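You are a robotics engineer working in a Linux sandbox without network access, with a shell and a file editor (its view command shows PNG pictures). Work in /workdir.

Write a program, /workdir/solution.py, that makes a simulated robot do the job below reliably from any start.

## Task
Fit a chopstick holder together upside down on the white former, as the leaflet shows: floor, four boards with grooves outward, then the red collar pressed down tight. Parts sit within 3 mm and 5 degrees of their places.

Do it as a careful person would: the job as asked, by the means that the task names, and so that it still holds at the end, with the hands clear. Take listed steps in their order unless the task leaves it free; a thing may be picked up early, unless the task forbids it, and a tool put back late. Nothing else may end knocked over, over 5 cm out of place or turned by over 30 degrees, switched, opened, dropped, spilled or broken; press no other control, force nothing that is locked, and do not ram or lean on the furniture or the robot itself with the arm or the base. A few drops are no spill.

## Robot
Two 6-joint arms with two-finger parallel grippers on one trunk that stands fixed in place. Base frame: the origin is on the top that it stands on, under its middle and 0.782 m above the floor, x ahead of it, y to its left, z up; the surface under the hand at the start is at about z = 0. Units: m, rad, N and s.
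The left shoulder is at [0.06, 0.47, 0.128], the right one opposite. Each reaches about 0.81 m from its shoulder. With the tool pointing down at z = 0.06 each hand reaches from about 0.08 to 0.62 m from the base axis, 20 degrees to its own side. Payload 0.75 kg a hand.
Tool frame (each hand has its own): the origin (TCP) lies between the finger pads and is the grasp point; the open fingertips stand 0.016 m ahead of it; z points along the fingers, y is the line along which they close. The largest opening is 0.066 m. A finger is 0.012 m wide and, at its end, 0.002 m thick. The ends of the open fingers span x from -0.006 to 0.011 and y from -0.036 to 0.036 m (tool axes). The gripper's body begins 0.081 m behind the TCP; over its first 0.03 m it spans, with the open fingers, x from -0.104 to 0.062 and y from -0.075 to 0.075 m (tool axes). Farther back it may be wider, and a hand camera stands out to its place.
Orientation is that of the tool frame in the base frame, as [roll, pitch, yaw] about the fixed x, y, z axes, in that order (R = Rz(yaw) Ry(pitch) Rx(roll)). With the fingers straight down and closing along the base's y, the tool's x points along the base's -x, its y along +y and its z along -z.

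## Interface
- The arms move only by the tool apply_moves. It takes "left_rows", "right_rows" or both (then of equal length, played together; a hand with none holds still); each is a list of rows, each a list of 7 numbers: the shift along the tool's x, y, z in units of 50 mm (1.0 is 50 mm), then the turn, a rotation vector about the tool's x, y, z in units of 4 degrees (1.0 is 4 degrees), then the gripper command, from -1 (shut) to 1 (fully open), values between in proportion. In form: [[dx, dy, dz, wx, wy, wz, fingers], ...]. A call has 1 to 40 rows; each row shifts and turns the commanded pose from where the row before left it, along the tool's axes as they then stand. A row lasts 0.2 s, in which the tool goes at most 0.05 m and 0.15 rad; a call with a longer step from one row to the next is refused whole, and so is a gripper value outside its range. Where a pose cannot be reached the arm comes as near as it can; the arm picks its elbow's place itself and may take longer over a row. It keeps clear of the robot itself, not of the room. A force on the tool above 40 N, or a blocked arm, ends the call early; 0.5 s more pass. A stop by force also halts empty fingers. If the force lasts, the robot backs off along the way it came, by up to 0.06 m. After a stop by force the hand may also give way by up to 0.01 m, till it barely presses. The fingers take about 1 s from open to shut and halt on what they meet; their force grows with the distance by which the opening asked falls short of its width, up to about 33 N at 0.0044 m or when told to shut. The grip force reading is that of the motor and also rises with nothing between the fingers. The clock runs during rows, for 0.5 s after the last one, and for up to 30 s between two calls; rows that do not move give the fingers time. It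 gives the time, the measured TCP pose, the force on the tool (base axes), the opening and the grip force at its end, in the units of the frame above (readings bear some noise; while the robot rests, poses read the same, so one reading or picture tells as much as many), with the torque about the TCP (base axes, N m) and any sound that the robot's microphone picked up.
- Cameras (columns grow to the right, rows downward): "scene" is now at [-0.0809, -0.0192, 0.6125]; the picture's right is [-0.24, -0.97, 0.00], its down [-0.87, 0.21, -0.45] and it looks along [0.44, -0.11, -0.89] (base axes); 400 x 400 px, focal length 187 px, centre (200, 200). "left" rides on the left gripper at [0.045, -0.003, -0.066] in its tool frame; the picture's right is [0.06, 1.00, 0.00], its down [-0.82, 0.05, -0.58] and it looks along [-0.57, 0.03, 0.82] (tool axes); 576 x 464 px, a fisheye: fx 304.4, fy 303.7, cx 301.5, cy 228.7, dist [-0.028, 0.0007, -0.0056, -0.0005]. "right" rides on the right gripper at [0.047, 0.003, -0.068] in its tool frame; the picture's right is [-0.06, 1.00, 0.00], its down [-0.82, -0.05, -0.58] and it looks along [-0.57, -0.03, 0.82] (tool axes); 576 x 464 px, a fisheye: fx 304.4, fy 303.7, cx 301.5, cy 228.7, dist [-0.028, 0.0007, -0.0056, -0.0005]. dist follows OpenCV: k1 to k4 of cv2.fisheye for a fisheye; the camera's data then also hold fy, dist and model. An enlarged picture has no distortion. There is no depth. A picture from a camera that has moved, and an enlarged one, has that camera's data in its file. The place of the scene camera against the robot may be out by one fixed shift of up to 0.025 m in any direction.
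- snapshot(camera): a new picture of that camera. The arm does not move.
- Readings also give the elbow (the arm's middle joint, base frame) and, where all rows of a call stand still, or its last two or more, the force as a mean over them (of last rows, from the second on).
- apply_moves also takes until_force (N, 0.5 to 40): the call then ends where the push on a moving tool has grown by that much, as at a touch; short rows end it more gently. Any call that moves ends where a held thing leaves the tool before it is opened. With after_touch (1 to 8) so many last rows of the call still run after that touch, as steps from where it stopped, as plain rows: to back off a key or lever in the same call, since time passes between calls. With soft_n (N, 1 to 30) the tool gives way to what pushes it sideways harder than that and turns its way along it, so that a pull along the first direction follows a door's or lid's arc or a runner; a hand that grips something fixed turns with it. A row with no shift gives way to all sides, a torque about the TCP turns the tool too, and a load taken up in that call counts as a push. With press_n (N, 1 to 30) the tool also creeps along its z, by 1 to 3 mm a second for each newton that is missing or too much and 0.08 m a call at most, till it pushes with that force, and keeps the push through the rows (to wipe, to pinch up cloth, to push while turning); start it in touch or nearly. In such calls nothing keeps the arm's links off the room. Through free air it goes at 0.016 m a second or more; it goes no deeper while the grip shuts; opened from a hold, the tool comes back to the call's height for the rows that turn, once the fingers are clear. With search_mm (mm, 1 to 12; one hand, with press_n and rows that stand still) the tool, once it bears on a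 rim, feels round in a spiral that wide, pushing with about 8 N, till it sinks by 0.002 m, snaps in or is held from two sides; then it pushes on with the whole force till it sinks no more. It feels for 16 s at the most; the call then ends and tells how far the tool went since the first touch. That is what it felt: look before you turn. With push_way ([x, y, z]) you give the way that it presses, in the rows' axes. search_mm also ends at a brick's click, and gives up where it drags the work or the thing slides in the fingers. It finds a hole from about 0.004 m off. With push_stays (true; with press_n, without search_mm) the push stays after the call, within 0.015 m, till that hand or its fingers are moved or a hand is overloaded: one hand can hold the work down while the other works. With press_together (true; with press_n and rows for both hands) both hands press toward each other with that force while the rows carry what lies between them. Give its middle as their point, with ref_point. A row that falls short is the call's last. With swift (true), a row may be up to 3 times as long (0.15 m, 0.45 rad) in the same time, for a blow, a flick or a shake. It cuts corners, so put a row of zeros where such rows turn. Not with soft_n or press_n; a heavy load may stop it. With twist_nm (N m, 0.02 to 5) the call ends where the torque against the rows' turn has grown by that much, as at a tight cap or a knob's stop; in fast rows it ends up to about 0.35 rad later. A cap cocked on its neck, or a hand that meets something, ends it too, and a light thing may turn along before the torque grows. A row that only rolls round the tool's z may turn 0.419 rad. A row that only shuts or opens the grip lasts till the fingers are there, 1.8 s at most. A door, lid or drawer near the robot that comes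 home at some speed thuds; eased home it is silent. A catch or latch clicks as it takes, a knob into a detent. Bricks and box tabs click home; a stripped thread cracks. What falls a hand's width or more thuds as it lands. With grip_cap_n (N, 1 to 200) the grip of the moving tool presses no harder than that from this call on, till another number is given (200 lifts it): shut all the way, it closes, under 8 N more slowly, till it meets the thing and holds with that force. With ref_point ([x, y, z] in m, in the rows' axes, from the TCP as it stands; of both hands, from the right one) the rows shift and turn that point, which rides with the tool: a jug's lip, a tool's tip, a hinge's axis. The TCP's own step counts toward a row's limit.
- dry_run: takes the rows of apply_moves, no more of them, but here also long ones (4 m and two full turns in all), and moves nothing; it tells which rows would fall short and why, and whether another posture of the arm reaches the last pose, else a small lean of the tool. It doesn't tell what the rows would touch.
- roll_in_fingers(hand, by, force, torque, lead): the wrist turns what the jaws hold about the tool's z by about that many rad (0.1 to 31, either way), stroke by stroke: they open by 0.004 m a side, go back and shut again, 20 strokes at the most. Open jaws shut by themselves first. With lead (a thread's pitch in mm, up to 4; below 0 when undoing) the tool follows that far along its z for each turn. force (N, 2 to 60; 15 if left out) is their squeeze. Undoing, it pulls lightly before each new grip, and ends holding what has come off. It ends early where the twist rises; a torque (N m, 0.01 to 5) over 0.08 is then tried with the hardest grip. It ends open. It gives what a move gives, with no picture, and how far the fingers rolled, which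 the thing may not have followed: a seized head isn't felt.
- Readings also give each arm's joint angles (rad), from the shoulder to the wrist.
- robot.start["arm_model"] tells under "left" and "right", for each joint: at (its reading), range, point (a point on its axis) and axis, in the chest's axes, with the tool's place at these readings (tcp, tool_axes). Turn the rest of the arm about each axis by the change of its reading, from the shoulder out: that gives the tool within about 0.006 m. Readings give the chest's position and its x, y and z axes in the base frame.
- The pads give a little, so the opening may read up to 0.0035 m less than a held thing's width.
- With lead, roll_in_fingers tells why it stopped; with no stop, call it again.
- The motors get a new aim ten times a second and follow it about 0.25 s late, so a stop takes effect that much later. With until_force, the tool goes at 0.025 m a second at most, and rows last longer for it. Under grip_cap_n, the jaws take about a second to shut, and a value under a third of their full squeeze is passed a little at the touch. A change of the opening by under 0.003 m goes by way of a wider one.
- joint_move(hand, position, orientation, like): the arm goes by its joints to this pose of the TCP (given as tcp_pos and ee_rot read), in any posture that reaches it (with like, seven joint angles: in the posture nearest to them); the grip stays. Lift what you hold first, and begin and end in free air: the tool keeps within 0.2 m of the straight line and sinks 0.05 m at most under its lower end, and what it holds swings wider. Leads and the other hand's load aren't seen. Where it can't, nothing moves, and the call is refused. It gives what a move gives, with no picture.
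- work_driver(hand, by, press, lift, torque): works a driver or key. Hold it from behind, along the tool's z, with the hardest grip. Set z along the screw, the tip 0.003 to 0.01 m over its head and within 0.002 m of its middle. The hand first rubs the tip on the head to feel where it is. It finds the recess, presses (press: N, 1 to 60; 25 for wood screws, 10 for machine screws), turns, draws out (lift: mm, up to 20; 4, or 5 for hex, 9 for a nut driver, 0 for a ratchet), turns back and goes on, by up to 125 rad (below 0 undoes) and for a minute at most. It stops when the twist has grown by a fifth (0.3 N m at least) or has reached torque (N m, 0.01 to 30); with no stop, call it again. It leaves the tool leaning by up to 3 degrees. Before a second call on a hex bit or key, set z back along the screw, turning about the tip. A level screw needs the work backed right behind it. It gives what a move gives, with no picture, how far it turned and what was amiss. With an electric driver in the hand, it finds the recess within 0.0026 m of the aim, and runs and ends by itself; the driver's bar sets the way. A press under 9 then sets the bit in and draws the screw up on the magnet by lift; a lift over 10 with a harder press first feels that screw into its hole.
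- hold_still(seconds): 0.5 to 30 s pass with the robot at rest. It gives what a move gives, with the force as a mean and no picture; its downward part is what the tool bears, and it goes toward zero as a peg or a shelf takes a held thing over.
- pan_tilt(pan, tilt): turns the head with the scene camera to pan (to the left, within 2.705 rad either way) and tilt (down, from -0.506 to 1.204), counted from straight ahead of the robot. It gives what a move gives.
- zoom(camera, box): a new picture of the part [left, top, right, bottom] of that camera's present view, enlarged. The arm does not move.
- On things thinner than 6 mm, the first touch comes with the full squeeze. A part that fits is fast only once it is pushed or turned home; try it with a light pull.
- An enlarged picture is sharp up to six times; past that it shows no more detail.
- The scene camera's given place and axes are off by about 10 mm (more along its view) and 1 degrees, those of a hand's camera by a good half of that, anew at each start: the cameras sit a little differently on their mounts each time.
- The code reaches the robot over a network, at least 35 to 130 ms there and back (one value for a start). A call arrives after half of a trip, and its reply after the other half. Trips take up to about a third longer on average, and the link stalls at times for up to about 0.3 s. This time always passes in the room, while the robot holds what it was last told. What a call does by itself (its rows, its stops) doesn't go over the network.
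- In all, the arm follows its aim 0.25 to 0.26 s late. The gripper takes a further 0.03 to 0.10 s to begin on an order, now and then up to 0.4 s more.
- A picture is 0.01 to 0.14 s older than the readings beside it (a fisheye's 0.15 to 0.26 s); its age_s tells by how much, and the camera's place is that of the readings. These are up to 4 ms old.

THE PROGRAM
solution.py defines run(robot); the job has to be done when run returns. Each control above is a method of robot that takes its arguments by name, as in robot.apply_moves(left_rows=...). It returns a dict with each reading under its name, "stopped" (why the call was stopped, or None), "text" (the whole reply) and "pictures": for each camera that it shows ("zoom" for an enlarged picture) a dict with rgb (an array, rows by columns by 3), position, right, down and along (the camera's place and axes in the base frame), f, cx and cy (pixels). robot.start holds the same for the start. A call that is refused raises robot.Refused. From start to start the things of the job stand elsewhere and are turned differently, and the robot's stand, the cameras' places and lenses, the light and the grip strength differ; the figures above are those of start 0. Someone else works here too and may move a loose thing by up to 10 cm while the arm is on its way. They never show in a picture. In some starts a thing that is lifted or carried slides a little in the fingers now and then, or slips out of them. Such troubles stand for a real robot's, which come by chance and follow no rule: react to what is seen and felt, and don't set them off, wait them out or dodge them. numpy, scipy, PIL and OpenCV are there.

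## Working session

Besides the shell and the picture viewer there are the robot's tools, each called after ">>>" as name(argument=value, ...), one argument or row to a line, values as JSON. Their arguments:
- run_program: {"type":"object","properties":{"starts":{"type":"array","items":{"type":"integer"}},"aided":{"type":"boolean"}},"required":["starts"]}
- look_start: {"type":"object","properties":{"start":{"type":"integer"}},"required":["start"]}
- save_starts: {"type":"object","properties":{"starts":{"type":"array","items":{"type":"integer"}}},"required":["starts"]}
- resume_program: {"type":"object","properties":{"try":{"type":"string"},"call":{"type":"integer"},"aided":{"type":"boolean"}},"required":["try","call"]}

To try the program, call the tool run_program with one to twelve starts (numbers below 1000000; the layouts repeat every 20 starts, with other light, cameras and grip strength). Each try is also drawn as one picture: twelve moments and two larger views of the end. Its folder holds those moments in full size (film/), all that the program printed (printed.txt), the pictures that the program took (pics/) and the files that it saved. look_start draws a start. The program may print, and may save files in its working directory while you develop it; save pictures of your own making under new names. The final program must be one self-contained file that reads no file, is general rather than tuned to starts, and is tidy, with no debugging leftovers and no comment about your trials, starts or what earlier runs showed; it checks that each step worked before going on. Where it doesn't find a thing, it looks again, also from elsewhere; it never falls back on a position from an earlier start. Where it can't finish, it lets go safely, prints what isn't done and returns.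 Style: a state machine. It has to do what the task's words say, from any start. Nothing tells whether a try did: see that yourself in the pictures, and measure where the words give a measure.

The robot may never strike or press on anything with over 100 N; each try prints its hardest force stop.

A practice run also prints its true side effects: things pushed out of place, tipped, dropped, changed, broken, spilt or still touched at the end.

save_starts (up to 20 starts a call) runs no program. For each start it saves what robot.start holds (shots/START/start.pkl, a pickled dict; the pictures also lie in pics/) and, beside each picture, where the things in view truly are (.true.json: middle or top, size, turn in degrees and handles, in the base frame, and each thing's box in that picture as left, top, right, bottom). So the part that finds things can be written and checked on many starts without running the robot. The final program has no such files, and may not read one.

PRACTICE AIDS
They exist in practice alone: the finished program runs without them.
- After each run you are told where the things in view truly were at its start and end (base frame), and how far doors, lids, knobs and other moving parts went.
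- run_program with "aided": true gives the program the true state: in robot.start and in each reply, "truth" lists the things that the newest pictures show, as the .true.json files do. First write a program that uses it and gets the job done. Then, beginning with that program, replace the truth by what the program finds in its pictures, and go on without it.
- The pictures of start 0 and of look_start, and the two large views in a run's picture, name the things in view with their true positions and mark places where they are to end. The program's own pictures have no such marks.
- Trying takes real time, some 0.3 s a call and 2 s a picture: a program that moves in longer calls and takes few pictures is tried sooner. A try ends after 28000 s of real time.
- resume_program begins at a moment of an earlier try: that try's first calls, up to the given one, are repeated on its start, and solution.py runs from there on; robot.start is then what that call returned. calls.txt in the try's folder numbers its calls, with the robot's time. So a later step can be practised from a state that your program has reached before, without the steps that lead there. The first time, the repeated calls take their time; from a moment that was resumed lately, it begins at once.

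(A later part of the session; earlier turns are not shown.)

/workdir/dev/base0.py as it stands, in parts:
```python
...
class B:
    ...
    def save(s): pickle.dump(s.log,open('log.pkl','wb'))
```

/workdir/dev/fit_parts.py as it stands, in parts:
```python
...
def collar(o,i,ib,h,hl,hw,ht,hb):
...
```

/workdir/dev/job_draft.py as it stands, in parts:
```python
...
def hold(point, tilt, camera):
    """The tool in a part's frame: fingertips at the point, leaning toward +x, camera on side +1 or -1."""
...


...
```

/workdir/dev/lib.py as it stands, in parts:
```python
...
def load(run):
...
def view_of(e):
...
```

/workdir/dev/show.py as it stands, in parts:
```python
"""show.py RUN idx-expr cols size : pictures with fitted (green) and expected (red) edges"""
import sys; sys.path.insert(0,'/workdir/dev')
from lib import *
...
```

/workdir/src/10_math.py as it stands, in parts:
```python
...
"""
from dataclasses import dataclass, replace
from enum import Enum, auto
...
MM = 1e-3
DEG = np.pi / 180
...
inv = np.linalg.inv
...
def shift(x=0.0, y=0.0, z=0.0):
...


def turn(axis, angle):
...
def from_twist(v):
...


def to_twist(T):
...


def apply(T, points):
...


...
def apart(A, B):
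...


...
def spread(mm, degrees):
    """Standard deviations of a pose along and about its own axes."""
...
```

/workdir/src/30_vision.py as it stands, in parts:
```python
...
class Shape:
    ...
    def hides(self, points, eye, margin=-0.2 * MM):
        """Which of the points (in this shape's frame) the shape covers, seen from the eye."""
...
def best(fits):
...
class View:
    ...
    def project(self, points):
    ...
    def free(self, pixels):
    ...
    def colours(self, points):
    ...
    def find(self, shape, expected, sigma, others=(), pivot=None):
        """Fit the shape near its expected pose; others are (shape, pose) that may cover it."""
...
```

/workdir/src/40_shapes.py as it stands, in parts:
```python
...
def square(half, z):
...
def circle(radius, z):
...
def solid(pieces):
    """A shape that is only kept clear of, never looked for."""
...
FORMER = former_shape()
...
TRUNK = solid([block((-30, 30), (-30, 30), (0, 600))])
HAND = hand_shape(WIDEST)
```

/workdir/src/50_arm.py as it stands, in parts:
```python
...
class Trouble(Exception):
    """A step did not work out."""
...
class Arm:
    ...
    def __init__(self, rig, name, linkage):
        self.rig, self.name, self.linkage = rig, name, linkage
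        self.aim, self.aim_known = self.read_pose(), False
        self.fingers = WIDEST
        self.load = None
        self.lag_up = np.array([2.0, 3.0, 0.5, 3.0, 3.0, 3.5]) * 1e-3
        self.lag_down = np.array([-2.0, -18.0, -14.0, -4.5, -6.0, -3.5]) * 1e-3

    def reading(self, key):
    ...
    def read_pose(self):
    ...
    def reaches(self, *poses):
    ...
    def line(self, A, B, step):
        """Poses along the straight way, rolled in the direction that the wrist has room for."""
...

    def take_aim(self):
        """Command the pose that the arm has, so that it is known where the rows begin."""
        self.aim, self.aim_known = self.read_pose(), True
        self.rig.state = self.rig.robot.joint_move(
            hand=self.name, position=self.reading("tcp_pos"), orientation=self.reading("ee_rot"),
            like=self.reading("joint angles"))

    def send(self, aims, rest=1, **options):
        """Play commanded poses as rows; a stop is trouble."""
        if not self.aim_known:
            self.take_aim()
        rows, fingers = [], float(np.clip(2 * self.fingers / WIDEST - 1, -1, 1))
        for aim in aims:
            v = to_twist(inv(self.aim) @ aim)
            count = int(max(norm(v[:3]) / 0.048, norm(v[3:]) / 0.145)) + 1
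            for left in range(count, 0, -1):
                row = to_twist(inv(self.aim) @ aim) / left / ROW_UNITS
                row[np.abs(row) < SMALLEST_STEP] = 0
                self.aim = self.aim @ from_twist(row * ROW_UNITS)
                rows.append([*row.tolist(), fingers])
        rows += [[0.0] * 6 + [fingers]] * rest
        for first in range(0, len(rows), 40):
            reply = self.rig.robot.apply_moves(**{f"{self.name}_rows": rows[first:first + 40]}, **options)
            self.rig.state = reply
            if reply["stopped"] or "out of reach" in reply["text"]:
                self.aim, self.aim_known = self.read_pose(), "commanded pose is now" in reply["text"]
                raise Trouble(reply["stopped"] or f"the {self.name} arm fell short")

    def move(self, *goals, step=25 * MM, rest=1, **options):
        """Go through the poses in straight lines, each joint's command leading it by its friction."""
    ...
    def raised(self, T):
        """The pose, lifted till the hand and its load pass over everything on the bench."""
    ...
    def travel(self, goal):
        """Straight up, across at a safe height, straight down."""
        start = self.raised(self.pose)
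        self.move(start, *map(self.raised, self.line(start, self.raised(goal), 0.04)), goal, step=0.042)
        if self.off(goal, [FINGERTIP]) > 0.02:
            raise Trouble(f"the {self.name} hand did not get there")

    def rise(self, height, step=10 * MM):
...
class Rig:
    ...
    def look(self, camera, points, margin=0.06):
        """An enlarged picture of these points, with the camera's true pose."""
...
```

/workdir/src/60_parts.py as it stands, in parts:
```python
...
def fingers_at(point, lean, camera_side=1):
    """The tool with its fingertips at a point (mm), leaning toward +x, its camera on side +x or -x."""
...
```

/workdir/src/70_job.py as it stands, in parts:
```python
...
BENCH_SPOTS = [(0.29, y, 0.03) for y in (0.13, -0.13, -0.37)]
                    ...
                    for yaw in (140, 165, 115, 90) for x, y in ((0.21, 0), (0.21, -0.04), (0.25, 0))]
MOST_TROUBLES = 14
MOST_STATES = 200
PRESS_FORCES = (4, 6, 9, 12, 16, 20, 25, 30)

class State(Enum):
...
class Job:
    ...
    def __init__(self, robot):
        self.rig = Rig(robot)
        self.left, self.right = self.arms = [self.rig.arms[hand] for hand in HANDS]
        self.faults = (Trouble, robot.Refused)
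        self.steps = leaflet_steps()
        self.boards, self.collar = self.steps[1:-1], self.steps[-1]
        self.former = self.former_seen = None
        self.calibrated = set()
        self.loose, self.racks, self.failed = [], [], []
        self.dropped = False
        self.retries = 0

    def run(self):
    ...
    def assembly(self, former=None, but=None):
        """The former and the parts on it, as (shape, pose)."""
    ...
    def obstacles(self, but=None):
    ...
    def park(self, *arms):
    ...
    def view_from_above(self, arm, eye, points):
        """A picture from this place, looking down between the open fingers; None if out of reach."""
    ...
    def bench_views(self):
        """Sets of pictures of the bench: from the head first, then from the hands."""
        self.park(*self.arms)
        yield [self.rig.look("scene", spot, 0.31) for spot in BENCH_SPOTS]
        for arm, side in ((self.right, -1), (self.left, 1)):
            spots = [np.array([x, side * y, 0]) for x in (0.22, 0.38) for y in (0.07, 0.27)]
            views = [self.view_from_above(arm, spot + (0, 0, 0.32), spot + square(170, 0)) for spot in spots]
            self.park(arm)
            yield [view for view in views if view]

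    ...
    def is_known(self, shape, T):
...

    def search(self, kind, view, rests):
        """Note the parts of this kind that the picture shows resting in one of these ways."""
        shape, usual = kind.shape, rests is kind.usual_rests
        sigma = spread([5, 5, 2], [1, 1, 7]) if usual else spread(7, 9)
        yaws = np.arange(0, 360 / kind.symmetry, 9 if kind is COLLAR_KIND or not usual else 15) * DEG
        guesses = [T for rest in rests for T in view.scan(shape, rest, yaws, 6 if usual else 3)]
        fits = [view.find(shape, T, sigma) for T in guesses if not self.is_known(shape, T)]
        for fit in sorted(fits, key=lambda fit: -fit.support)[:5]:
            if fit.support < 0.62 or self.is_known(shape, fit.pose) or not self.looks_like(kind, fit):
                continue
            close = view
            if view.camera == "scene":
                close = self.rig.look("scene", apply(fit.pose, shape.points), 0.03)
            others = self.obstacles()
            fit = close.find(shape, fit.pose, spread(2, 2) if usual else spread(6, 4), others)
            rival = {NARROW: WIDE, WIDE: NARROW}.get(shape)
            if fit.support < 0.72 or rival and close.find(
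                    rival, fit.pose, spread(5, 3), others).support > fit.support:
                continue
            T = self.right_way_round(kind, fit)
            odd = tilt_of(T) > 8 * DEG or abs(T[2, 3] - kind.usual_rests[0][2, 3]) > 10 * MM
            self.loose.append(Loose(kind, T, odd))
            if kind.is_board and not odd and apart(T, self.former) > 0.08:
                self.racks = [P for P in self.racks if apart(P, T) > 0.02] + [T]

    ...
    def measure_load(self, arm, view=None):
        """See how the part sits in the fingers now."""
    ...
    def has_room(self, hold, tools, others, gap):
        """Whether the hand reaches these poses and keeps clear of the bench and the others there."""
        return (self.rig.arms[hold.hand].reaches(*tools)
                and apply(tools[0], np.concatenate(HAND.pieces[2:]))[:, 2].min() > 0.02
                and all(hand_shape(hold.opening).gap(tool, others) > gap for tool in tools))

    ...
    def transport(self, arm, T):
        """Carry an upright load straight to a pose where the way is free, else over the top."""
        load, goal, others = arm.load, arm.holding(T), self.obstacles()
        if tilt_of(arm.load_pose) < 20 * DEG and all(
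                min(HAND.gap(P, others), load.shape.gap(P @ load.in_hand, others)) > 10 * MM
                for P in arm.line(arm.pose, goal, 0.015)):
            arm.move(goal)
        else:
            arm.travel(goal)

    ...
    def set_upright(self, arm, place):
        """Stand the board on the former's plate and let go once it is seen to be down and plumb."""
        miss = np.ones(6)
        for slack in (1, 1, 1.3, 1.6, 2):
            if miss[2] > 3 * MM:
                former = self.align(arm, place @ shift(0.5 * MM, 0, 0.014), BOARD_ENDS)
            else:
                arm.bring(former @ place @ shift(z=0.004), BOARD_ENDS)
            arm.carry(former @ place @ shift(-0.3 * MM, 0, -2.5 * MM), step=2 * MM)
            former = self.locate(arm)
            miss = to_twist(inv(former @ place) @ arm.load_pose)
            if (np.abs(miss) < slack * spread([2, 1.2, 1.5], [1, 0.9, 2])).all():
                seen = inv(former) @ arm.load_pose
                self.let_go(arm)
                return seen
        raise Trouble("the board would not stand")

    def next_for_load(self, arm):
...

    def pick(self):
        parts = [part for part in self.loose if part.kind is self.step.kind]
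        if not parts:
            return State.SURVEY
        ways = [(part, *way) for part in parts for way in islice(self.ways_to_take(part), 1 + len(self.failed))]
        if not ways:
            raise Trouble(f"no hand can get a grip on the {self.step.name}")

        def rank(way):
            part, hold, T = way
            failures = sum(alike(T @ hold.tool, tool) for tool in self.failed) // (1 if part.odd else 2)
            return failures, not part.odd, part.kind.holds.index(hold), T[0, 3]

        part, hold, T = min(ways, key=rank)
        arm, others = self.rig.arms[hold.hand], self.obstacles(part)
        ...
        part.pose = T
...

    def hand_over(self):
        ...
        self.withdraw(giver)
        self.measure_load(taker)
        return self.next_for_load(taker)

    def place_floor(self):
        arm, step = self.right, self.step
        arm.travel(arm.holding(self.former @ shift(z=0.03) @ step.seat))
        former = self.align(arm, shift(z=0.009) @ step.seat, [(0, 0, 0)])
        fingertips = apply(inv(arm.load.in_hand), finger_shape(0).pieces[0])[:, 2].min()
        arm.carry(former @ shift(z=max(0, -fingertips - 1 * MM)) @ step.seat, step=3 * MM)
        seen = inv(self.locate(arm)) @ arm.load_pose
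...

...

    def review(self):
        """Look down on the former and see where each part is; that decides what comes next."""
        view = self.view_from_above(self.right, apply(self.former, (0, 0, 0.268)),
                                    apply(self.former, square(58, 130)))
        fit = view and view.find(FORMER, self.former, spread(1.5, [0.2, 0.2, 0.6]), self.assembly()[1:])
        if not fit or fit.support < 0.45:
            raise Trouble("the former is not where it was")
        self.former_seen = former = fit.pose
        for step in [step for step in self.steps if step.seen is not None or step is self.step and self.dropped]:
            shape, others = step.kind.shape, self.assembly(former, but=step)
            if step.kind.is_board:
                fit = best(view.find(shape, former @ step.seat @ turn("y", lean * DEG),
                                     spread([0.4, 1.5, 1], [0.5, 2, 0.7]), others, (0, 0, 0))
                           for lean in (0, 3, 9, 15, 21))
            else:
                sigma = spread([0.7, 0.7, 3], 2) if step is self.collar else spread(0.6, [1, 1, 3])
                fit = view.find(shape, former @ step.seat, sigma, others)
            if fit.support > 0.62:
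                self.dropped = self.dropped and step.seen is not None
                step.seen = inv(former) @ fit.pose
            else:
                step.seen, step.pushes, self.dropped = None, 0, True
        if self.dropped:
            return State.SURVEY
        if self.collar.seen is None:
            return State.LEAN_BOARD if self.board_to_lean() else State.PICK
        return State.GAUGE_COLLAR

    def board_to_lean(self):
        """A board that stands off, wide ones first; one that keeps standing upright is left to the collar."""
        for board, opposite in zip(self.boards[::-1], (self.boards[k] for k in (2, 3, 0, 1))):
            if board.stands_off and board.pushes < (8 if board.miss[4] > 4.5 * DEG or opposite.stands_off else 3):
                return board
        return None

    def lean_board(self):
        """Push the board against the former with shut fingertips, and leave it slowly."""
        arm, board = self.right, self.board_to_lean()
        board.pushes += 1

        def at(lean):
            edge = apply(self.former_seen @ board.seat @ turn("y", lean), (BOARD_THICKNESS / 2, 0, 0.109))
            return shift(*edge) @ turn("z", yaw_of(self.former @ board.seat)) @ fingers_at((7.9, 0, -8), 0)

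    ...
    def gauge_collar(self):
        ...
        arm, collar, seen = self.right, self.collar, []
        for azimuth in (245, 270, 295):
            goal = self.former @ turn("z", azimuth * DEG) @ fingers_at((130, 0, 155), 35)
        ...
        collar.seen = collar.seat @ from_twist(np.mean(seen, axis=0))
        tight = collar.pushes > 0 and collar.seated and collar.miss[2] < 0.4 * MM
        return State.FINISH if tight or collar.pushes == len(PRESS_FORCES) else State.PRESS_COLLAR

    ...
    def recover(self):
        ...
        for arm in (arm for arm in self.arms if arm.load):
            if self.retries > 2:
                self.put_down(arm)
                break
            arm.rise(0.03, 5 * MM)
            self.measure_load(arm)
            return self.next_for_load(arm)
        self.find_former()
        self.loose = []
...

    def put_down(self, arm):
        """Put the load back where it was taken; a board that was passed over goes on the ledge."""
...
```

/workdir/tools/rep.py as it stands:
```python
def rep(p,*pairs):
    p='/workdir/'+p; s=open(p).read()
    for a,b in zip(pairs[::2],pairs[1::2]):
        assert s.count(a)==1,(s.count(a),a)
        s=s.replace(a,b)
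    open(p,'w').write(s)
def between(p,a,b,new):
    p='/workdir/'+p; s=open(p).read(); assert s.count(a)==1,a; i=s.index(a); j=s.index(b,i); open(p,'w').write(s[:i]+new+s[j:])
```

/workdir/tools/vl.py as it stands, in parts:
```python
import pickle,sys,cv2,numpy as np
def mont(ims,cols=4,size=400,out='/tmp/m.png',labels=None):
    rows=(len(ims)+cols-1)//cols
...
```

```bash
cd /workdir && python3 - <<'E'
import sys; sys.path.insert(0,'tools')
from rep import *
between('src/50_arm.py','    def take_aim(','    def send(','''    def take_aim(self):
        """Command the pose that the arm has, so that it is known where the next rows begin."""
        with suppress(self.rig.robot.Refused):
            aim = self.read_pose()
            self.rig.state = self.rig.robot.joint_move(
                hand=self.name, position=self.reading("tcp_pos"), orientation=self.reading("ee_rot"),
                like=self.reading("joint angles"))
            self.aim, self.aim_known = aim, True

''')
rep('src/10_math.py','from dataclasses','from contextlib import suppress\nfrom dataclasses')
rep('src/50_arm.py','''        self.move(start, *map(self.raised, self.line(start, self.raised(goal), 0.04)), goal, step=0.042)
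''','''        if apart(start, self.pose) > 5 * MM:
            self.move(start)
        self.take_aim()
        self.move(start, *map(self.raised, self.line(start, self.raised(goal), 0.04)), goal, step=0.042)
''',
'[2.0, 3.0, 0.5, 3.0, 3.0, 3.5]','[2.5, -2.0, 0.0, 3.5, 3.0, 3.0]',
'[-2.0, -18.0, -14.0, -4.5, -6.0, -3.5]','[-2.0, -24.0, -15.0, -3.5, -4.0, -3.5]')
rep('src/40_shapes.py','''HAND = hand_shape''','''ARM_BASE = solid([np.r_[circle(120, 0), circle(120, 170)]])
HAND = hand_shape''')
rep('src/70_job.py',
'''                for P in arm.line(arm.pose, goal, 0.015)):
''','''                for P in arm.line(arm.pose, goal, 0.015)):
            arm.take_aim()
''',
'fingers_at((7.9, 0, -8), 0)','fingers_at((10.2, 0, -8), 0)',
'-fingertips - 1 * MM','0.5 * MM - fingertips',
'shift(-0.3 * MM, 0, -2.5 * MM)','shift(-0.3 * MM, 0, -1.5 * MM)',
'''        return (self.rig.arms[hold.hand].reaches(*tools)
''','''        others = others + [(ARM_BASE, shift(*arm.linkage.shoulder[:2])) for arm in self.arms]
        return (self.rig.arms[hold.hand].reaches(*tools)
''',
'''        self.boards, self.collar = self.steps[1:-1], self.steps[-1]
''','''        self.floor, *self.boards, self.collar = self.steps
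''',
'''        self.dropped = False
        self.retries = 0
''','''        self.first_views = self.last_views = None
        self.dropped = False
        self.retries = 0
''',
'''        yield [self.rig.look("scene", spot, 0.31) for spot in BENCH_SPOTS]
''','''        self.last_views = [self.rig.look("scene", spot, 0.31) for spot in BENCH_SPOTS]
        self.first_views = self.first_views or self.last_views
        yield self.last_views
''',
'''    def search(self, kind, view, rests):''','''    def is_scenery(self, shape, T):
        """Whether the head sees this place as it was before anything was moved."""
        points = apply(T, shape.middle + 0.8 * (shape.points[::5] - shape.middle))
        unchanged = np.zeros(len(points), bool)
        for first, last in zip(self.first_views, self.last_views):
            change = np.abs(np.log(first.colours(points) / last.colours(points))).max(1)
            unchanged |= first.free(first.project(points)) & (change < 0.12)
        for other, P in self.obstacles():
            unchanged &= ~other.hides(apply(inv(P), points), (inv(P) @ self.last_views[0].pose)[:3, 3])
        return unchanged.mean() > 0.7

    def search(self, kind, view, rests):''',
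'''        fits = [view.find(shape, T, sigma) for T in guesses if not self.is_known(shape, T)]
''','''        fits = [view.find(shape, T, sigma) for T in guesses
                if not self.is_known(shape, T) and (usual or not self.is_scenery(shape, T))]
''',
'''    def pick(self):
''','''    def pick(self):
        if self.left.load:
            return State.HAND_OVER
''',
'''        self.measure_load(taker)
        return self.next_for_load(taker)
''','''        self.measure_load(taker)
        if taker is self.left and self.retries:
            self.retries = 0
            return State.REVIEW
        return self.next_for_load(taker)
''',
'''            if self.retries > 2:
                self.put_down(arm)
                break
            arm.rise(0.03, 5 * MM)
            self.measure_load(arm)
            return self.next_for_load(arm)
''','''            if self.retries > (4 if self.step.kind.is_board else 2):
                self.put_down(arm)
                break
            arm.rise(0.03, 5 * MM)
            self.measure_load(arm)
            return State.HAND_OVER if self.step.kind.is_board and self.retries > 1 else self.next_for_load(arm)
''',
'PRESS_FORCES = (4, 6, 9, 12, 16, 20, 25, 30)','PRESS_FORCES = (4, 4.5, 6, 8, 11, 15, 20, 28)',
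'for azimuth in (245, 270, 295):','for azimuth in (250, 290):',
'collar.miss[2] < 0.4 * MM','collar.miss[2] < 0.5 * MM')
between('src/70_job.py','    def review(','    def board_to_lean(','''    def review(self):
        """Look down on the former and see where each part is; that decides what comes next."""
        self.park(self.left)
        unseen = [step for step in self.steps if step.seen is not None or step is self.step and self.dropped]
        if self.floor in unseen and self.boards[0] in unseen:
            unseen.remove(self.floor)
        for eye in REVIEW_EYES:
            view = self.view_from_above(self.right, apply(self.former, eye), apply(self.former, square(58, 130)))
            fit = view and view.find(FORMER, self.former, spread(1.5, [0.2, 0.2, 0.6]), self.assembly()[1:])
            if not fit or fit.support < 0.45:
                raise Trouble("the former is not where it was")
            self.former_seen = fit.pose
            unseen = [step for step in unseen if not self.sees_in_place(view, step)]
            if not unseen:
                break
        for step in unseen:
            step.seen, step.pushes = None, 0
        self.dropped = bool(unseen)
        if self.collar.seen is None and self.board_to_lean():
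            return State.LEAN_BOARD
        return State.SURVEY if self.dropped else State.PICK if self.step else State.GAUGE_COLLAR

    def sees_in_place(self, view, step):
        """Note the part's pose if the picture shows it in its place, or so that a push gets it there."""
        shape, seat = step.kind.shape, self.former_seen @ step.seat
        others = self.assembly(self.former_seen, but=step)
        if step.kind.is_board:
            fit = best(view.find(shape, seat @ turn("y", lean * DEG), spread([0.4, 1.5, 1], [0.5, 2, 0.7]),
                                 others, (0, 0, 0)) for lean in (0, 3, 9, 15, 21))
        elif step is self.collar:
            fit = best(view.find(shape, shift(z=z * MM) @ seat, spread([0.7, 0.7, 4], 2), others) for z in (0, 10))
        else:
            fit = view.find(shape, seat, spread([0.8, 0.8, 1.5], 3), others)
        miss = to_twist(inv(seat) @ fit.pose)
        limits = spread([3, 3, 20], 8) if step is self.collar else spread(3, [4, 25 if step.kind.is_board else 4, 4])
        if fit.support < 0.62 or (np.abs(miss) > limits).any():
            return False
        step.seen = step.seat @ from_twist(miss)
        return True

''')
rep('src/70_job.py','MOST_TROUBLES =','REVIEW_EYES = [(0, 0, 0.268), (-0.02, -0.03, 0.26)]\nMOST_TROUBLES =')
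E
bash tools/build.sh dev/hooks.py; grep -h -A4 '>> review' runs/018*/out.txt | grep FLOOR | awk '{printf "%s ", $7}'; echo; cat > /tmp/chg.py <<'E'
import sys; sys.path.insert(0,'/workdir/dev')
from lib import *
for run in ('018_start19','018_start5'):
    log=load(run); sv=[i for i,e in enumerate(log) if e['tag']=='survey' and log[i-1]['tag']!='survey']
    ims=[]
    for k in range(3):
        a,b=view_of(log[sv[0]+k]),view_of(log[sv[1]+k]); c=np.abs(np.log((a.smooth+1)/(b.smooth+1))).max(2)
        print(run,k,np.percentile(c,[50,80,90]).round(3),np.abs(a.pose-b.pose).max())
        ims.append(np.vstack([b.rgb,np.repeat(((c>.06)*100+(c>.12)*155).astype(np.uint8)[...,None],3,2)]))
    if run=='018_start19': Image.fromarray(np.hstack(ims)).resize((1050,700)).save('/tmp/m.png')
E
python3 /tmp/chg.py
```

```text
1741 solution.py
0.99 0.99 0.94 0.94 0.79 0.81 0.81 0.81 0.75 0.72 0.60 0.76 0.69 0.99 0.99 0.88 0.94 0.89 0.88 0.72 0.91 0.82 0.90 0.86 0.91 0.91 0.87 0.83 0.80 0.94 0.83 0.94 0.88 0.70 0.73 0.78 0.99 0.98 0.80 0.93 0.88 0.92 0.85 0.92 0.78 0.65 0.63 0.62 0.70 0.83 0.99 0.90 0.94 0.81 0.84 0.95 0.94 0.96 0.84 0.73 0.69 
018_start19 0 [0.02 0.1  0.23] 0.0
018_start19 1 [0.04 0.18 0.4 ] 0.0
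018_start19 2 [0.02 0.14 0.39] 0.0
018_start5 0 [0.03 0.12 0.3 ] 0.0
018_start5 1 [0.02 0.07 0.27] 0.0
018_start5 2 [0.01 0.03 0.07] 0.0
```

View /tmp/m.png

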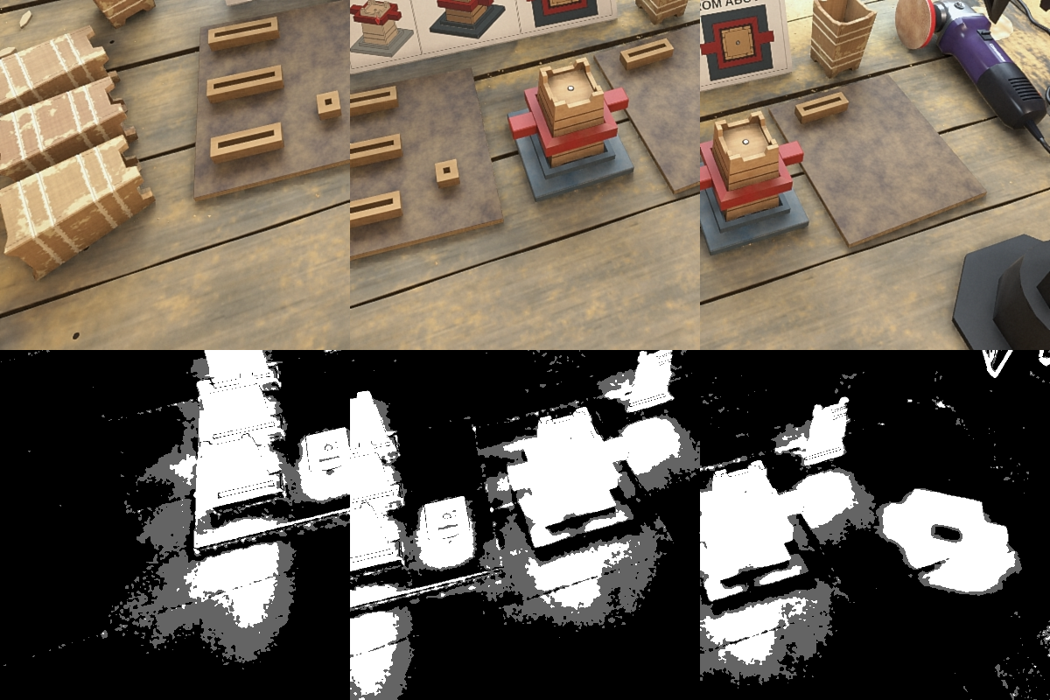

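>>> run_program(
  starts=[104,106,109,110,111,113,114,115],
)

```text
start 104: the program ran to its end; ended at 697 s after 454 calls; force stops 0; side effects: none; picture: runs/019_start104/film.png
truly, at the start (base frame, m): narrow side board middle [0.255, 0.092, 0.068], turned -85.0 degrees; narrow side board middle [0.43, -0.315, 0.068], turned -90.0 degrees; wide side board middle [0.414, 0.107, 0.068], turned -85.0 degrees; wide side board middle [0.335, 0.1, 0.068], turned -85.0 degrees; floor piece middle [0.289, 0.0, 0.028], turned -85.0 degrees; clamping collar middle [0.221, -0.328, 0.018], turned 0.0 degrees; gluing former middle [0.325, -0.15, 0.06], turned -90.0 degrees; rough wooden holder middle [0.285, 0.27, 0.032], turned -160.0 degrees; rough wooden holder middle [0.37, 0.29, 0.032], turned -162.0 degrees; parts board middle [0.334, 0.054, 0.014], turned -85.0 degrees; rough wooden holder middle [0.455, 0.315, 0.032], turned -157.0 degrees; parts board middle [0.345, -0.35, 0.014], turned -90.0 degrees; holder leaflet middle [0.621, -0.084, 0.133], turned -87.0 degrees; rough wooden holder middle [0.58, 0.25, 0.059], turned -62.0 degrees; rough wooden holder middle [0.35, 0.44, 0.032], turned -110.0 degrees; rough wooden holder middle [0.525, -0.381, 0.059], turned -82.0 degrees
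truly, at the end (base frame, m): narrow side board middle [0.325, -0.121, 0.073], turned -180.0 degrees; narrow side board middle [0.325, -0.179, 0.073], turned 0.0 degrees; wide side board middle [0.354, -0.15, 0.073], turned 90.0 degrees; wide side board middle [0.296, -0.15, 0.073], turned -90.0 degrees; floor piece middle [0.325, -0.15, 0.116], turned -90.0 degrees; clamping collar middle [0.325, -0.15, 0.07], turned -90.0 degrees; rough wooden holder middle [0.35, 0.44, 0.032], turned -110.0 degrees; grinder switch middle [0.448, -0.596, 0.068], slid to -0.0 (shut 0.0, open 0.012); rough wooden holder middle [0.285, 0.27, 0.032], turned -160.0 degrees; speed dial middle [0.339, -0.618, 0.025], turned to 90.0 degrees (shut 0.0, open 180.0); rough wooden holder middle [0.37, 0.29, 0.032], turned -162.0 degrees; angle grinder middle [0.414, -0.587, 0.034], turned -4.0 degrees; hand brush middle [0.32, 0.63, 0.039], turned -82.0 degrees; parts board middle [0.345, -0.35, 0.014], turned -90.0 degrees; rough wooden holder middle [0.455, 0.315, 0.032], turned -157.0 degrees; mounted sanding disc middle [0.535, -0.522, 0.05], turned -4.0 degrees
truly, parts that move: grinder switch slides from 0 (shut) to 12 (open) mm: -0 at the start, -0 to -0 on the way, -0 at the end; sanding pad turns from 0 (shut) to 360 (open) degrees: -0 at the start, -0 to -0 on the way, -0 at the end; speed dial turns from 0 (shut) to 180 (open) degrees: 90 at the start, 90 to 90 on the way, 90 at the end

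start 106: the program ran to its end; ended at 897 s after 530 calls; force stops 0; side effects: none; picture: runs/019_start106/film.png
truly, at the start (base frame, m): narrow side board middle [0.224, 0.21, 0.068], turned -92.0 degrees; narrow side board middle [0.398, -0.247, 0.068], turned -93.0 degrees; wide side board middle [0.384, 0.203, 0.068], turned -92.0 degrees; wide side board middle [0.304, 0.207, 0.068], turned -92.0 degrees; floor piece middle [0.246, 0.114, 0.028], turned -92.0 degrees; clamping collar middle [0.215, -0.359, 0.017], turned 171.0 degrees; grinder switch middle [0.448, -0.496, 0.068], slid to -0.0 (shut 0.0, open 0.012); angle grinder middle [0.414, -0.487, 0.034], turned -4.0 degrees; speed dial middle [0.339, -0.518, 0.025], turned to 90.0 degrees (shut 0.0, open 180.0); sanding pad middle [0.535, -0.432, 0.049], turned to -0.0 degrees (shut 0.0, open 360.0); rough wooden holder middle [0.37, 0.39, 0.032], turned -162.0 degrees; mounted sanding disc middle [0.535, -0.422, 0.05], turned -4.0 degrees; rough wooden holder middle [0.285, 0.37, 0.032], turned -160.0 degrees; rough wooden holder middle [0.455, 0.415, 0.032], turned -157.0 degrees; rough wooden holder middle [0.35, 0.54, 0.032], turned -110.0 degrees; rough wooden holder middle [0.525, -0.281, 0.059], turned -82.0 degrees
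truly, at the end (base frame, m): narrow side board middle [0.325, -0.021, 0.073], turned -180.0 degrees; narrow side board middle [0.325, -0.079, 0.073], turned 0.0 degrees; wide side board middle [0.354, -0.05, 0.073], turned 90.0 degrees; wide side board middle [0.296, -0.05, 0.073], turned -90.0 degrees; floor piece middle [0.325, -0.05, 0.116], turned -90.0 degrees; clamping collar middle [0.325, -0.05, 0.071], turned 90.0 degrees; rough wooden holder middle [0.285, 0.37, 0.032], turned -160.0 degrees; speed dial middle [0.339, -0.518, 0.025], turned to 90.0 degrees (shut 0.0, open 180.0); grinder switch middle [0.448, -0.496, 0.068], slid to -0.0 (shut 0.0, open 0.012); rough wooden holder middle [0.37, 0.39, 0.032], turned -162.0 degrees; angle grinder middle [0.414, -0.487, 0.034], turned -4.0 degrees; rough wooden holder middle [0.35, 0.54, 0.032], turned -110.0 degrees; rough wooden holder middle [0.455, 0.415, 0.032], turned -157.0 degrees; sanding pad middle [0.535, -0.432, 0.049], turned to -0.0 degrees (shut 0.0, open 360.0); mounted sanding disc middle [0.535, -0.422, 0.05], turned -4.0 degrees; parts board middle [0.312, -0.279, 0.014], turned -93.0 degrees
truly, parts that move: grinder switch slides from 0 (shut) to 12 (open) mm: -0 at the start, -0 to -0 on the way, -0 at the end; speed dial turns from 0 (shut) to 180 (open) degrees: 90 at the start, 90 to 90 on the way, 90 at the end; sanding pad turns from 0 (shut) to 360 (open) degrees: -0 at the start, -0 to -0 on the way, -0 at the end

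start 109: the program ran to its end; ended at 638 s after 393 calls; force stops 0; side effects: none; picture: runs/019_start109/film.png
truly, at the start (base frame, m): narrow side board middle [0.26, 0.198, 0.068], turned -89.0 degrees; narrow side board middle [0.432, -0.221, 0.068], turned -89.0 degrees; wide side board middle [0.42, 0.2, 0.068], turned -89.0 degrees; wide side board middle [0.34, 0.199, 0.068], turned -89.0 degrees; floor piece middle [0.287, 0.103, 0.028], turned -89.0 degrees; clamping collar middle [0.218, -0.218, 0.017], turned 11.0 degrees; grinder switch middle [0.448, -0.496, 0.068], slid to -0.0 (shut 0.0, open 0.012); angle grinder middle [0.414, -0.487, 0.034], turned -4.0 degrees; speed dial middle [0.339, -0.518, 0.025], turned to 90.0 degrees (shut 0.0, open 180.0); sanding pad middle [0.535, -0.432, 0.049], turned to -0.0 degrees (shut 0.0, open 360.0); mounted sanding disc middle [0.535, -0.422, 0.05], turned -4.0 degrees; rough wooden holder middle [0.525, -0.281, 0.059], turned -82.0 degrees; parts board middle [0.348, -0.257, 0.014], turned -89.0 degrees; worn sanding disc middle [0.557, -0.612, -0.021], turned -90.0 degrees; parts board middle [0.336, 0.154, 0.014], turned -89.0 degrees; rough wooden holder middle [0.285, 0.37, 0.032], turned -160.0 degrees
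truly, at the end (base frame, m): narrow side board middle [0.325, -0.021, 0.073], turned 180.0 degrees; narrow side board middle [0.325, -0.079, 0.073], turned 0.0 degrees; wide side board middle [0.354, -0.05, 0.073], turned 90.0 degrees; wide side board middle [0.296, -0.05, 0.073], turned -90.0 degrees; floor piece middle [0.325, -0.05, 0.116], turned -90.0 degrees; clamping collar middle [0.325, -0.05, 0.071], turned 90.0 degrees; rough wooden holder middle [0.285, 0.37, 0.032], turned -160.0 degrees; grinder switch middle [0.448, -0.496, 0.068], slid to -0.0 (shut 0.0, open 0.012); speed dial middle [0.339, -0.518, 0.025], turned to 90.0 degrees (shut 0.0, open 180.0); rough wooden holder middle [0.37, 0.39, 0.032], turned -162.0 degrees; angle grinder middle [0.414, -0.487, 0.034], turned -4.0 degrees; rough wooden holder middle [0.35, 0.54, 0.032], turned -110.0 degrees; rough wooden holder middle [0.455, 0.415, 0.032], turned -157.0 degrees; sanding pad middle [0.535, -0.432, 0.049], turned to -0.0 degrees (shut 0.0, open 360.0); mounted sanding disc middle [0.535, -0.422, 0.05], turned -4.0 degrees; parts board middle [0.348, -0.257, 0.014], turned -89.0 degrees
truly, parts that move: grinder switch slides from 0 (shut) to 12 (open) mm: -0 at the start, -0 to -0 on the way, -0 at the end; speed dial turns from 0 (shut) to 180 (open) degrees: 90 at the start, 90 to 90 on the way, 90 at the end; sanding pad turns from 0 (shut) to 360 (open) degrees: -0 at the start, -0 to -0 on the way, -0 at the end

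start 110: the program ran to its end; ended at 628 s after 410 calls; force stops 0; side effects: none; picture: runs/019_start110/film.png
truly, at the start (base frame, m): narrow side board middle [0.241, 0.103, 0.068], turned -88.0 degrees; narrow side board middle [0.426, -0.333, 0.068], turned -94.0 degrees; wide side board middle [0.401, 0.109, 0.068], turned -88.0 degrees; wide side board middle [0.321, 0.106, 0.068], turned -88.0 degrees; floor piece middle [0.27, 0.009, 0.028], turned -88.0 degrees; clamping collar middle [0.285, -0.34, 0.018], turned 82.0 degrees; gluing former middle [0.325, -0.15, 0.06], turned -90.0 degrees; parts board middle [0.318, 0.061, 0.014], turned -88.0 degrees; rough wooden holder middle [0.285, 0.27, 0.032], turned -160.0 degrees; rough wooden holder middle [0.37, 0.29, 0.032], turned -162.0 degrees; holder leaflet middle [0.599, -0.035, 0.133], turned -93.0 degrees; rough wooden holder middle [0.455, 0.315, 0.032], turned -157.0 degrees; rough wooden holder middle [0.58, 0.25, 0.059], turned -62.0 degrees; parts board middle [0.339, -0.361, 0.014], turned -94.0 degrees; rough wooden holder middle [0.525, -0.381, 0.059], turned -82.0 degrees; rough wooden holder middle [0.35, 0.44, 0.032], turned -110.0 degrees
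truly, at the end (base frame, m): narrow side board middle [0.325, -0.121, 0.073], turned 180.0 degrees; narrow side board middle [0.325, -0.179, 0.073], turned 0.0 degrees; wide side board middle [0.354, -0.15, 0.073], turned 90.0 degrees; wide side board middle [0.296, -0.15, 0.073], turned -90.0 degrees; floor piece middle [0.325, -0.15, 0.116], turned -90.0 degrees; clamping collar middle [0.325, -0.15, 0.071], turned -90.0 degrees; rough wooden holder middle [0.35, 0.44, 0.032], turned -110.0 degrees; grinder switch middle [0.448, -0.596, 0.068], slid to -0.0 (shut 0.0, open 0.012); rough wooden holder middle [0.285, 0.27, 0.032], turned -160.0 degrees; speed dial middle [0.339, -0.618, 0.025], turned to 90.0 degrees (shut 0.0, open 180.0); rough wooden holder middle [0.37, 0.29, 0.032], turned -162.0 degrees; angle grinder middle [0.414, -0.587, 0.034], turned -4.0 degrees; hand brush middle [0.32, 0.63, 0.039], turned -82.0 degrees; parts board middle [0.339, -0.362, 0.014], turned -94.0 degrees; rough wooden holder middle [0.455, 0.315, 0.032], turned -157.0 degrees; mounted sanding disc middle [0.535, -0.522, 0.05], turned -4.0 degrees
truly, parts that move: grinder switch slides from 0 (shut) to 12 (open) mm: -0 at the start, -0 to -0 on the way, -0 at the end; sanding pad turns from 0 (shut) to 360 (open) degrees: -0 at the start, -0 to -0 on the way, -0 at the end; speed dial turns from 0 (shut) to 180 (open) degrees: 90 at the start, 90 to 90 on the way, 90 at the end

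start 111: the program ran to its end; ended at 784 s after 488 calls; force stops 0; side effects: none; picture: runs/019_start111/film.png
truly, at the start (base frame, m): narrow side board middle [0.265, 0.116, 0.068], turned -88.0 degrees; narrow side board middle [0.4, -0.321, 0.068], turned -86.0 degrees; wide side board middle [0.425, 0.122, 0.068], turned -88.0 degrees; wide side board middle [0.345, 0.119, 0.068], turned -88.0 degrees; floor piece middle [0.295, 0.022, 0.028], turned -88.0 degrees; clamping collar middle [0.315, -0.34, 0.018], turned 95.0 degrees; gluing former middle [0.325, -0.15, 0.06], turned -90.0 degrees; rough wooden holder middle [0.37, 0.29, 0.032], turned -162.0 degrees; rough wooden holder middle [0.285, 0.27, 0.032], turned -160.0 degrees; rough wooden holder middle [0.455, 0.315, 0.032], turned -157.0 degrees; parts board middle [0.343, 0.074, 0.014], turned -88.0 degrees; rough wooden holder middle [0.58, 0.25, 0.059], turned -62.0 degrees; holder leaflet middle [0.601, -0.11, 0.133], turned -90.0 degrees; rough wooden holder middle [0.35, 0.44, 0.032], turned -110.0 degrees; wood chip middle [0.54, 0.394, 0.004], turned 108.0 degrees; parts board middle [0.319, -0.362, 0.014], turned -86.0 degrees
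truly, at the end (base frame, m): narrow side board middle [0.325, -0.121, 0.073], turned 180.0 degrees; narrow side board middle [0.325, -0.179, 0.073], turned 0.0 degrees; wide side board middle [0.354, -0.15, 0.073], turned 90.0 degrees; wide side board middle [0.296, -0.15, 0.073], turned -90.0 degrees; floor piece middle [0.325, -0.15, 0.116], turned -90.0 degrees; clamping collar middle [0.325, -0.15, 0.071], turned 90.0 degrees; rough wooden holder middle [0.35, 0.44, 0.032], turned -110.0 degrees; grinder switch middle [0.448, -0.596, 0.068], slid to -0.0 (shut 0.0, open 0.012); rough wooden holder middle [0.285, 0.27, 0.032], turned -160.0 degrees; speed dial middle [0.339, -0.618, 0.025], turned to 90.0 degrees (shut 0.0, open 180.0); rough wooden holder middle [0.37, 0.29, 0.032], turned -162.0 degrees; angle grinder middle [0.414, -0.587, 0.034], turned -4.0 degrees; hand brush middle [0.32, 0.63, 0.039], turned -82.0 degrees; parts board middle [0.319, -0.363, 0.014], turned -86.0 degrees; rough wooden holder middle [0.455, 0.315, 0.032], turned -157.0 degrees; mounted sanding disc middle [0.535, -0.522, 0.05], turned -4.0 degrees
truly, parts that move: grinder switch slides from 0 (shut) to 12 (open) mm: -0 at the start, -0 to -0 on the way, -0 at the end; sanding pad turns from 0 (shut) to 360 (open) degrees: -0 at the start, -0 to -0 on the way, -0 at the end; speed dial turns from 0 (shut) to 180 (open) degrees: 90 at the start, 90 to 90 on the way, 90 at the end

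start 113: the program ran to its end; ended at 647 s after 412 calls; force stops 0; side effects: none; picture: runs/019_start113/film.png
truly, at the start (base frame, m): narrow side board middle [0.285, 0.118, 0.068], turned -95.0 degrees; narrow side board middle [0.432, -0.316, 0.068], turned -92.0 degrees; wide side board middle [0.444, 0.103, 0.068], turned -95.0 degrees; wide side board middle [0.364, 0.111, 0.068], turned -95.0 degrees; floor piece middle [0.301, 0.021, 0.028], turned -95.0 degrees; clamping collar middle [0.274, -0.418, 0.018], turned -17.0 degrees; gluing former middle [0.325, -0.15, 0.06], turned -90.0 degrees; parts board middle [0.355, 0.066, 0.014], turned -95.0 degrees; rough wooden holder middle [0.285, 0.27, 0.032], turned -160.0 degrees; rough wooden holder middle [0.37, 0.29, 0.032], turned -162.0 degrees; parts board middle [0.346, -0.347, 0.014], turned -92.0 degrees; holder leaflet middle [0.612, -0.098, 0.133], turned -89.0 degrees; rough wooden holder middle [0.455, 0.315, 0.032], turned -157.0 degrees; rough wooden holder middle [0.58, 0.25, 0.059], turned -62.0 degrees; rough wooden holder middle [0.525, -0.381, 0.059], turned -82.0 degrees; rough wooden holder middle [0.35, 0.44, 0.032], turned -110.0 degrees
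truly, at the end (base frame, m): narrow side board middle [0.325, -0.121, 0.073], turned 180.0 degrees; narrow side board middle [0.325, -0.179, 0.073], turned 0.0 degrees; wide side board middle [0.354, -0.15, 0.073], turned 90.0 degrees; wide side board middle [0.296, -0.15, 0.073], turned -90.0 degrees; floor piece middle [0.325, -0.15, 0.116], turned -90.0 degrees; clamping collar middle [0.325, -0.15, 0.07], turned -90.0 degrees; rough wooden holder middle [0.35, 0.44, 0.032], turned -110.0 degrees; grinder switch middle [0.448, -0.596, 0.068], slid to -0.0 (shut 0.0, open 0.012); rough wooden holder middle [0.285, 0.27, 0.032], turned -160.0 degrees; speed dial middle [0.339, -0.618, 0.025], turned to 90.0 degrees (shut 0.0, open 180.0); rough wooden holder middle [0.37, 0.29, 0.032], turned -162.0 degrees; angle grinder middle [0.414, -0.587, 0.034], turned -4.0 degrees; hand brush middle [0.32, 0.63, 0.039], turned -82.0 degrees; parts board middle [0.346, -0.348, 0.014], turned -92.0 degrees; rough wooden holder middle [0.455, 0.315, 0.032], turned -157.0 degrees; mounted sanding disc middle [0.535, -0.522, 0.05], turned -4.0 degrees
truly, parts that move: grinder switch slides from 0 (shut) to 12 (open) mm: -0 at the start, -0 to -0 on the way, -0 at the end; sanding pad turns from 0 (shut) to 360 (open) degrees: -0 at the start, -0 to -0 on the way, -0 at the end; speed dial turns from 0 (shut) to 180 (open) degrees: 90 at the start, 90 to 90 on the way, 90 at the end

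start 114: the program ran to its end; ended at 2702 s after 954 calls; force stops 0; side effects: none; picture: runs/019_start114/film.png
truly, at the start (base frame, m): narrow side board middle [0.252, 0.145, 0.068], turned -91.0 degrees; narrow side board middle [0.383, -0.263, 0.068], turned -90.0 degrees; wide side board middle [0.412, 0.142, 0.068], turned -91.0 degrees; wide side board middle [0.332, 0.144, 0.068], turned -91.0 degrees; floor piece middle [0.276, 0.05, 0.028], turned -91.0 degrees; clamping collar middle [0.175, -0.264, 0.018], turned -83.0 degrees; gluing former middle [0.275, -0.1, 0.06], turned -90.0 degrees; parts board middle [0.327, 0.099, 0.014], turned -91.0 degrees; rough wooden holder middle [0.235, 0.32, 0.032], turned -160.0 degrees; rough wooden holder middle [0.32, 0.34, 0.032], turned -162.0 degrees; holder leaflet middle [0.57, -0.015, 0.133], turned -92.0 degrees; rough wooden holder middle [0.405, 0.365, 0.032], turned -157.0 degrees; parts board middle [0.299, -0.298, 0.014], turned -90.0 degrees; rough wooden holder middle [0.53, 0.3, 0.059], turned -62.0 degrees; rough wooden holder middle [0.475, -0.331, 0.059], turned -82.0 degrees; rough wooden holder middle [0.3, 0.49, 0.032], turned -110.0 degrees
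truly, at the end (base frame, m): narrow side board middle [0.275, -0.071, 0.073], turned 180.0 degrees; narrow side board middle [0.275, -0.129, 0.073], turned 0.0 degrees; wide side board middle [0.305, -0.099, 0.073], turned 90.0 degrees; wide side board middle [0.246, -0.1, 0.073], turned -90.0 degrees; floor piece middle [0.275, -0.1, 0.116], turned -90.0 degrees; clamping collar middle [0.175, -0.264, 0.018], turned -83.0 degrees; grinder switch middle [0.398, -0.546, 0.068], slid to -0.0 (shut 0.0, open 0.012); rough wooden holder middle [0.32, 0.34, 0.032], turned -162.0 degrees; speed dial middle [0.289, -0.568, 0.025], turned to 90.0 degrees (shut 0.0, open 180.0); rough wooden holder middle [0.235, 0.32, 0.032], turned -160.0 degrees; angle grinder middle [0.364, -0.537, 0.034], turned -4.0 degrees; rough wooden holder middle [0.3, 0.49, 0.032], turned -110.0 degrees; rough wooden holder middle [0.405, 0.365, 0.032], turned -157.0 degrees; sanding pad middle [0.485, -0.483, 0.049], turned to -0.0 degrees (shut 0.0, open 360.0); mounted sanding disc middle [0.485, -0.472, 0.05], turned -4.0 degrees; hand brush middle [0.27, 0.68, 0.039], turned -82.0 degrees
truly, parts that move: grinder switch slides from 0 (shut) to 12 (open) mm: -0 at the start, -0 to -0 on the way, -0 at the end; sanding pad turns from 0 (shut) to 360 (open) degrees: -0 at the start, -0 to -0 on the way, -0 at the end; speed dial turns from 0 (shut) to 180 (open) degrees: 90 at the start, 90 to 90 on the way, 90 at the end

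start 115: the program ran to its end; ended at 604 s after 378 calls; force stops 0; side effects: none; picture: runs/019_start115/film.png
truly, at the start (base frame, m): narrow side board middle [0.258, 0.145, 0.068], turned -89.0 degrees; narrow side board middle [0.372, -0.289, 0.068], turned -88.0 degrees; wide side board middle [0.418, 0.147, 0.068], turned -89.0 degrees; wide side board middle [0.338, 0.146, 0.068], turned -89.0 degrees; floor piece middle [0.284, 0.05, 0.028], turned -89.0 degrees; clamping collar middle [0.217, -0.362, 0.018], turned 78.0 degrees; gluing former middle [0.325, -0.1, 0.06], turned -90.0 degrees; parts board middle [0.334, 0.101, 0.014], turned -89.0 degrees; rough wooden holder middle [0.285, 0.32, 0.032], turned -160.0 degrees; rough wooden holder middle [0.37, 0.34, 0.032], turned -162.0 degrees; rough wooden holder middle [0.455, 0.365, 0.032], turned -157.0 degrees; rough wooden holder middle [0.58, 0.3, 0.059], turned -62.0 degrees; holder leaflet middle [0.616, -0.056, 0.133], turned -94.0 degrees; rough wooden holder middle [0.35, 0.49, 0.032], turned -110.0 degrees; parts board middle [0.289, -0.328, 0.014], turned -88.0 degrees; rough wooden holder middle [0.525, -0.331, 0.059], turned -82.0 degrees
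truly, at the end (base frame, m): narrow side board middle [0.325, -0.071, 0.073], turned 180.0 degrees; narrow side board middle [0.325, -0.129, 0.073], turned 0.0 degrees; wide side board middle [0.354, -0.1, 0.073], turned 90.0 degrees; wide side board middle [0.296, -0.1, 0.073], turned -90.0 degrees; floor piece middle [0.325, -0.1, 0.116], turned -90.0 degrees; clamping collar middle [0.325, -0.1, 0.071], turned -90.0 degrees; grinder switch middle [0.448, -0.546, 0.068], slid to -0.0 (shut 0.0, open 0.012); rough wooden holder middle [0.285, 0.32, 0.032], turned -160.0 degrees; speed dial middle [0.339, -0.568, 0.025], turned to 90.0 degrees (shut 0.0, open 180.0); rough wooden holder middle [0.35, 0.49, 0.032], turned -110.0 degrees; rough wooden holder middle [0.37, 0.34, 0.032], turned -162.0 degrees; angle grinder middle [0.414, -0.537, 0.034], turned -4.0 degrees; rough wooden holder middle [0.455, 0.365, 0.032], turned -157.0 degrees; parts board middle [0.289, -0.328, 0.014], turned -88.0 degrees; sanding pad middle [0.535, -0.483, 0.049], turned to -0.0 degrees (shut 0.0, open 360.0); mounted sanding disc middle [0.535, -0.472, 0.05], turned -4.0 degrees
truly, parts that move: grinder switch slides from 0 (shut) to 12 (open) mm: -0 at the start, -0 to -0 on the way, -0 at the end; sanding pad turns from 0 (shut) to 360 (open) degrees: -0 at the start, -0 to -0 on the way, -0 at the end; speed dial turns from 0 (shut) to 180 (open) degrees: 90 at the start, 90 to 90 on the way, 90 at the end
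```

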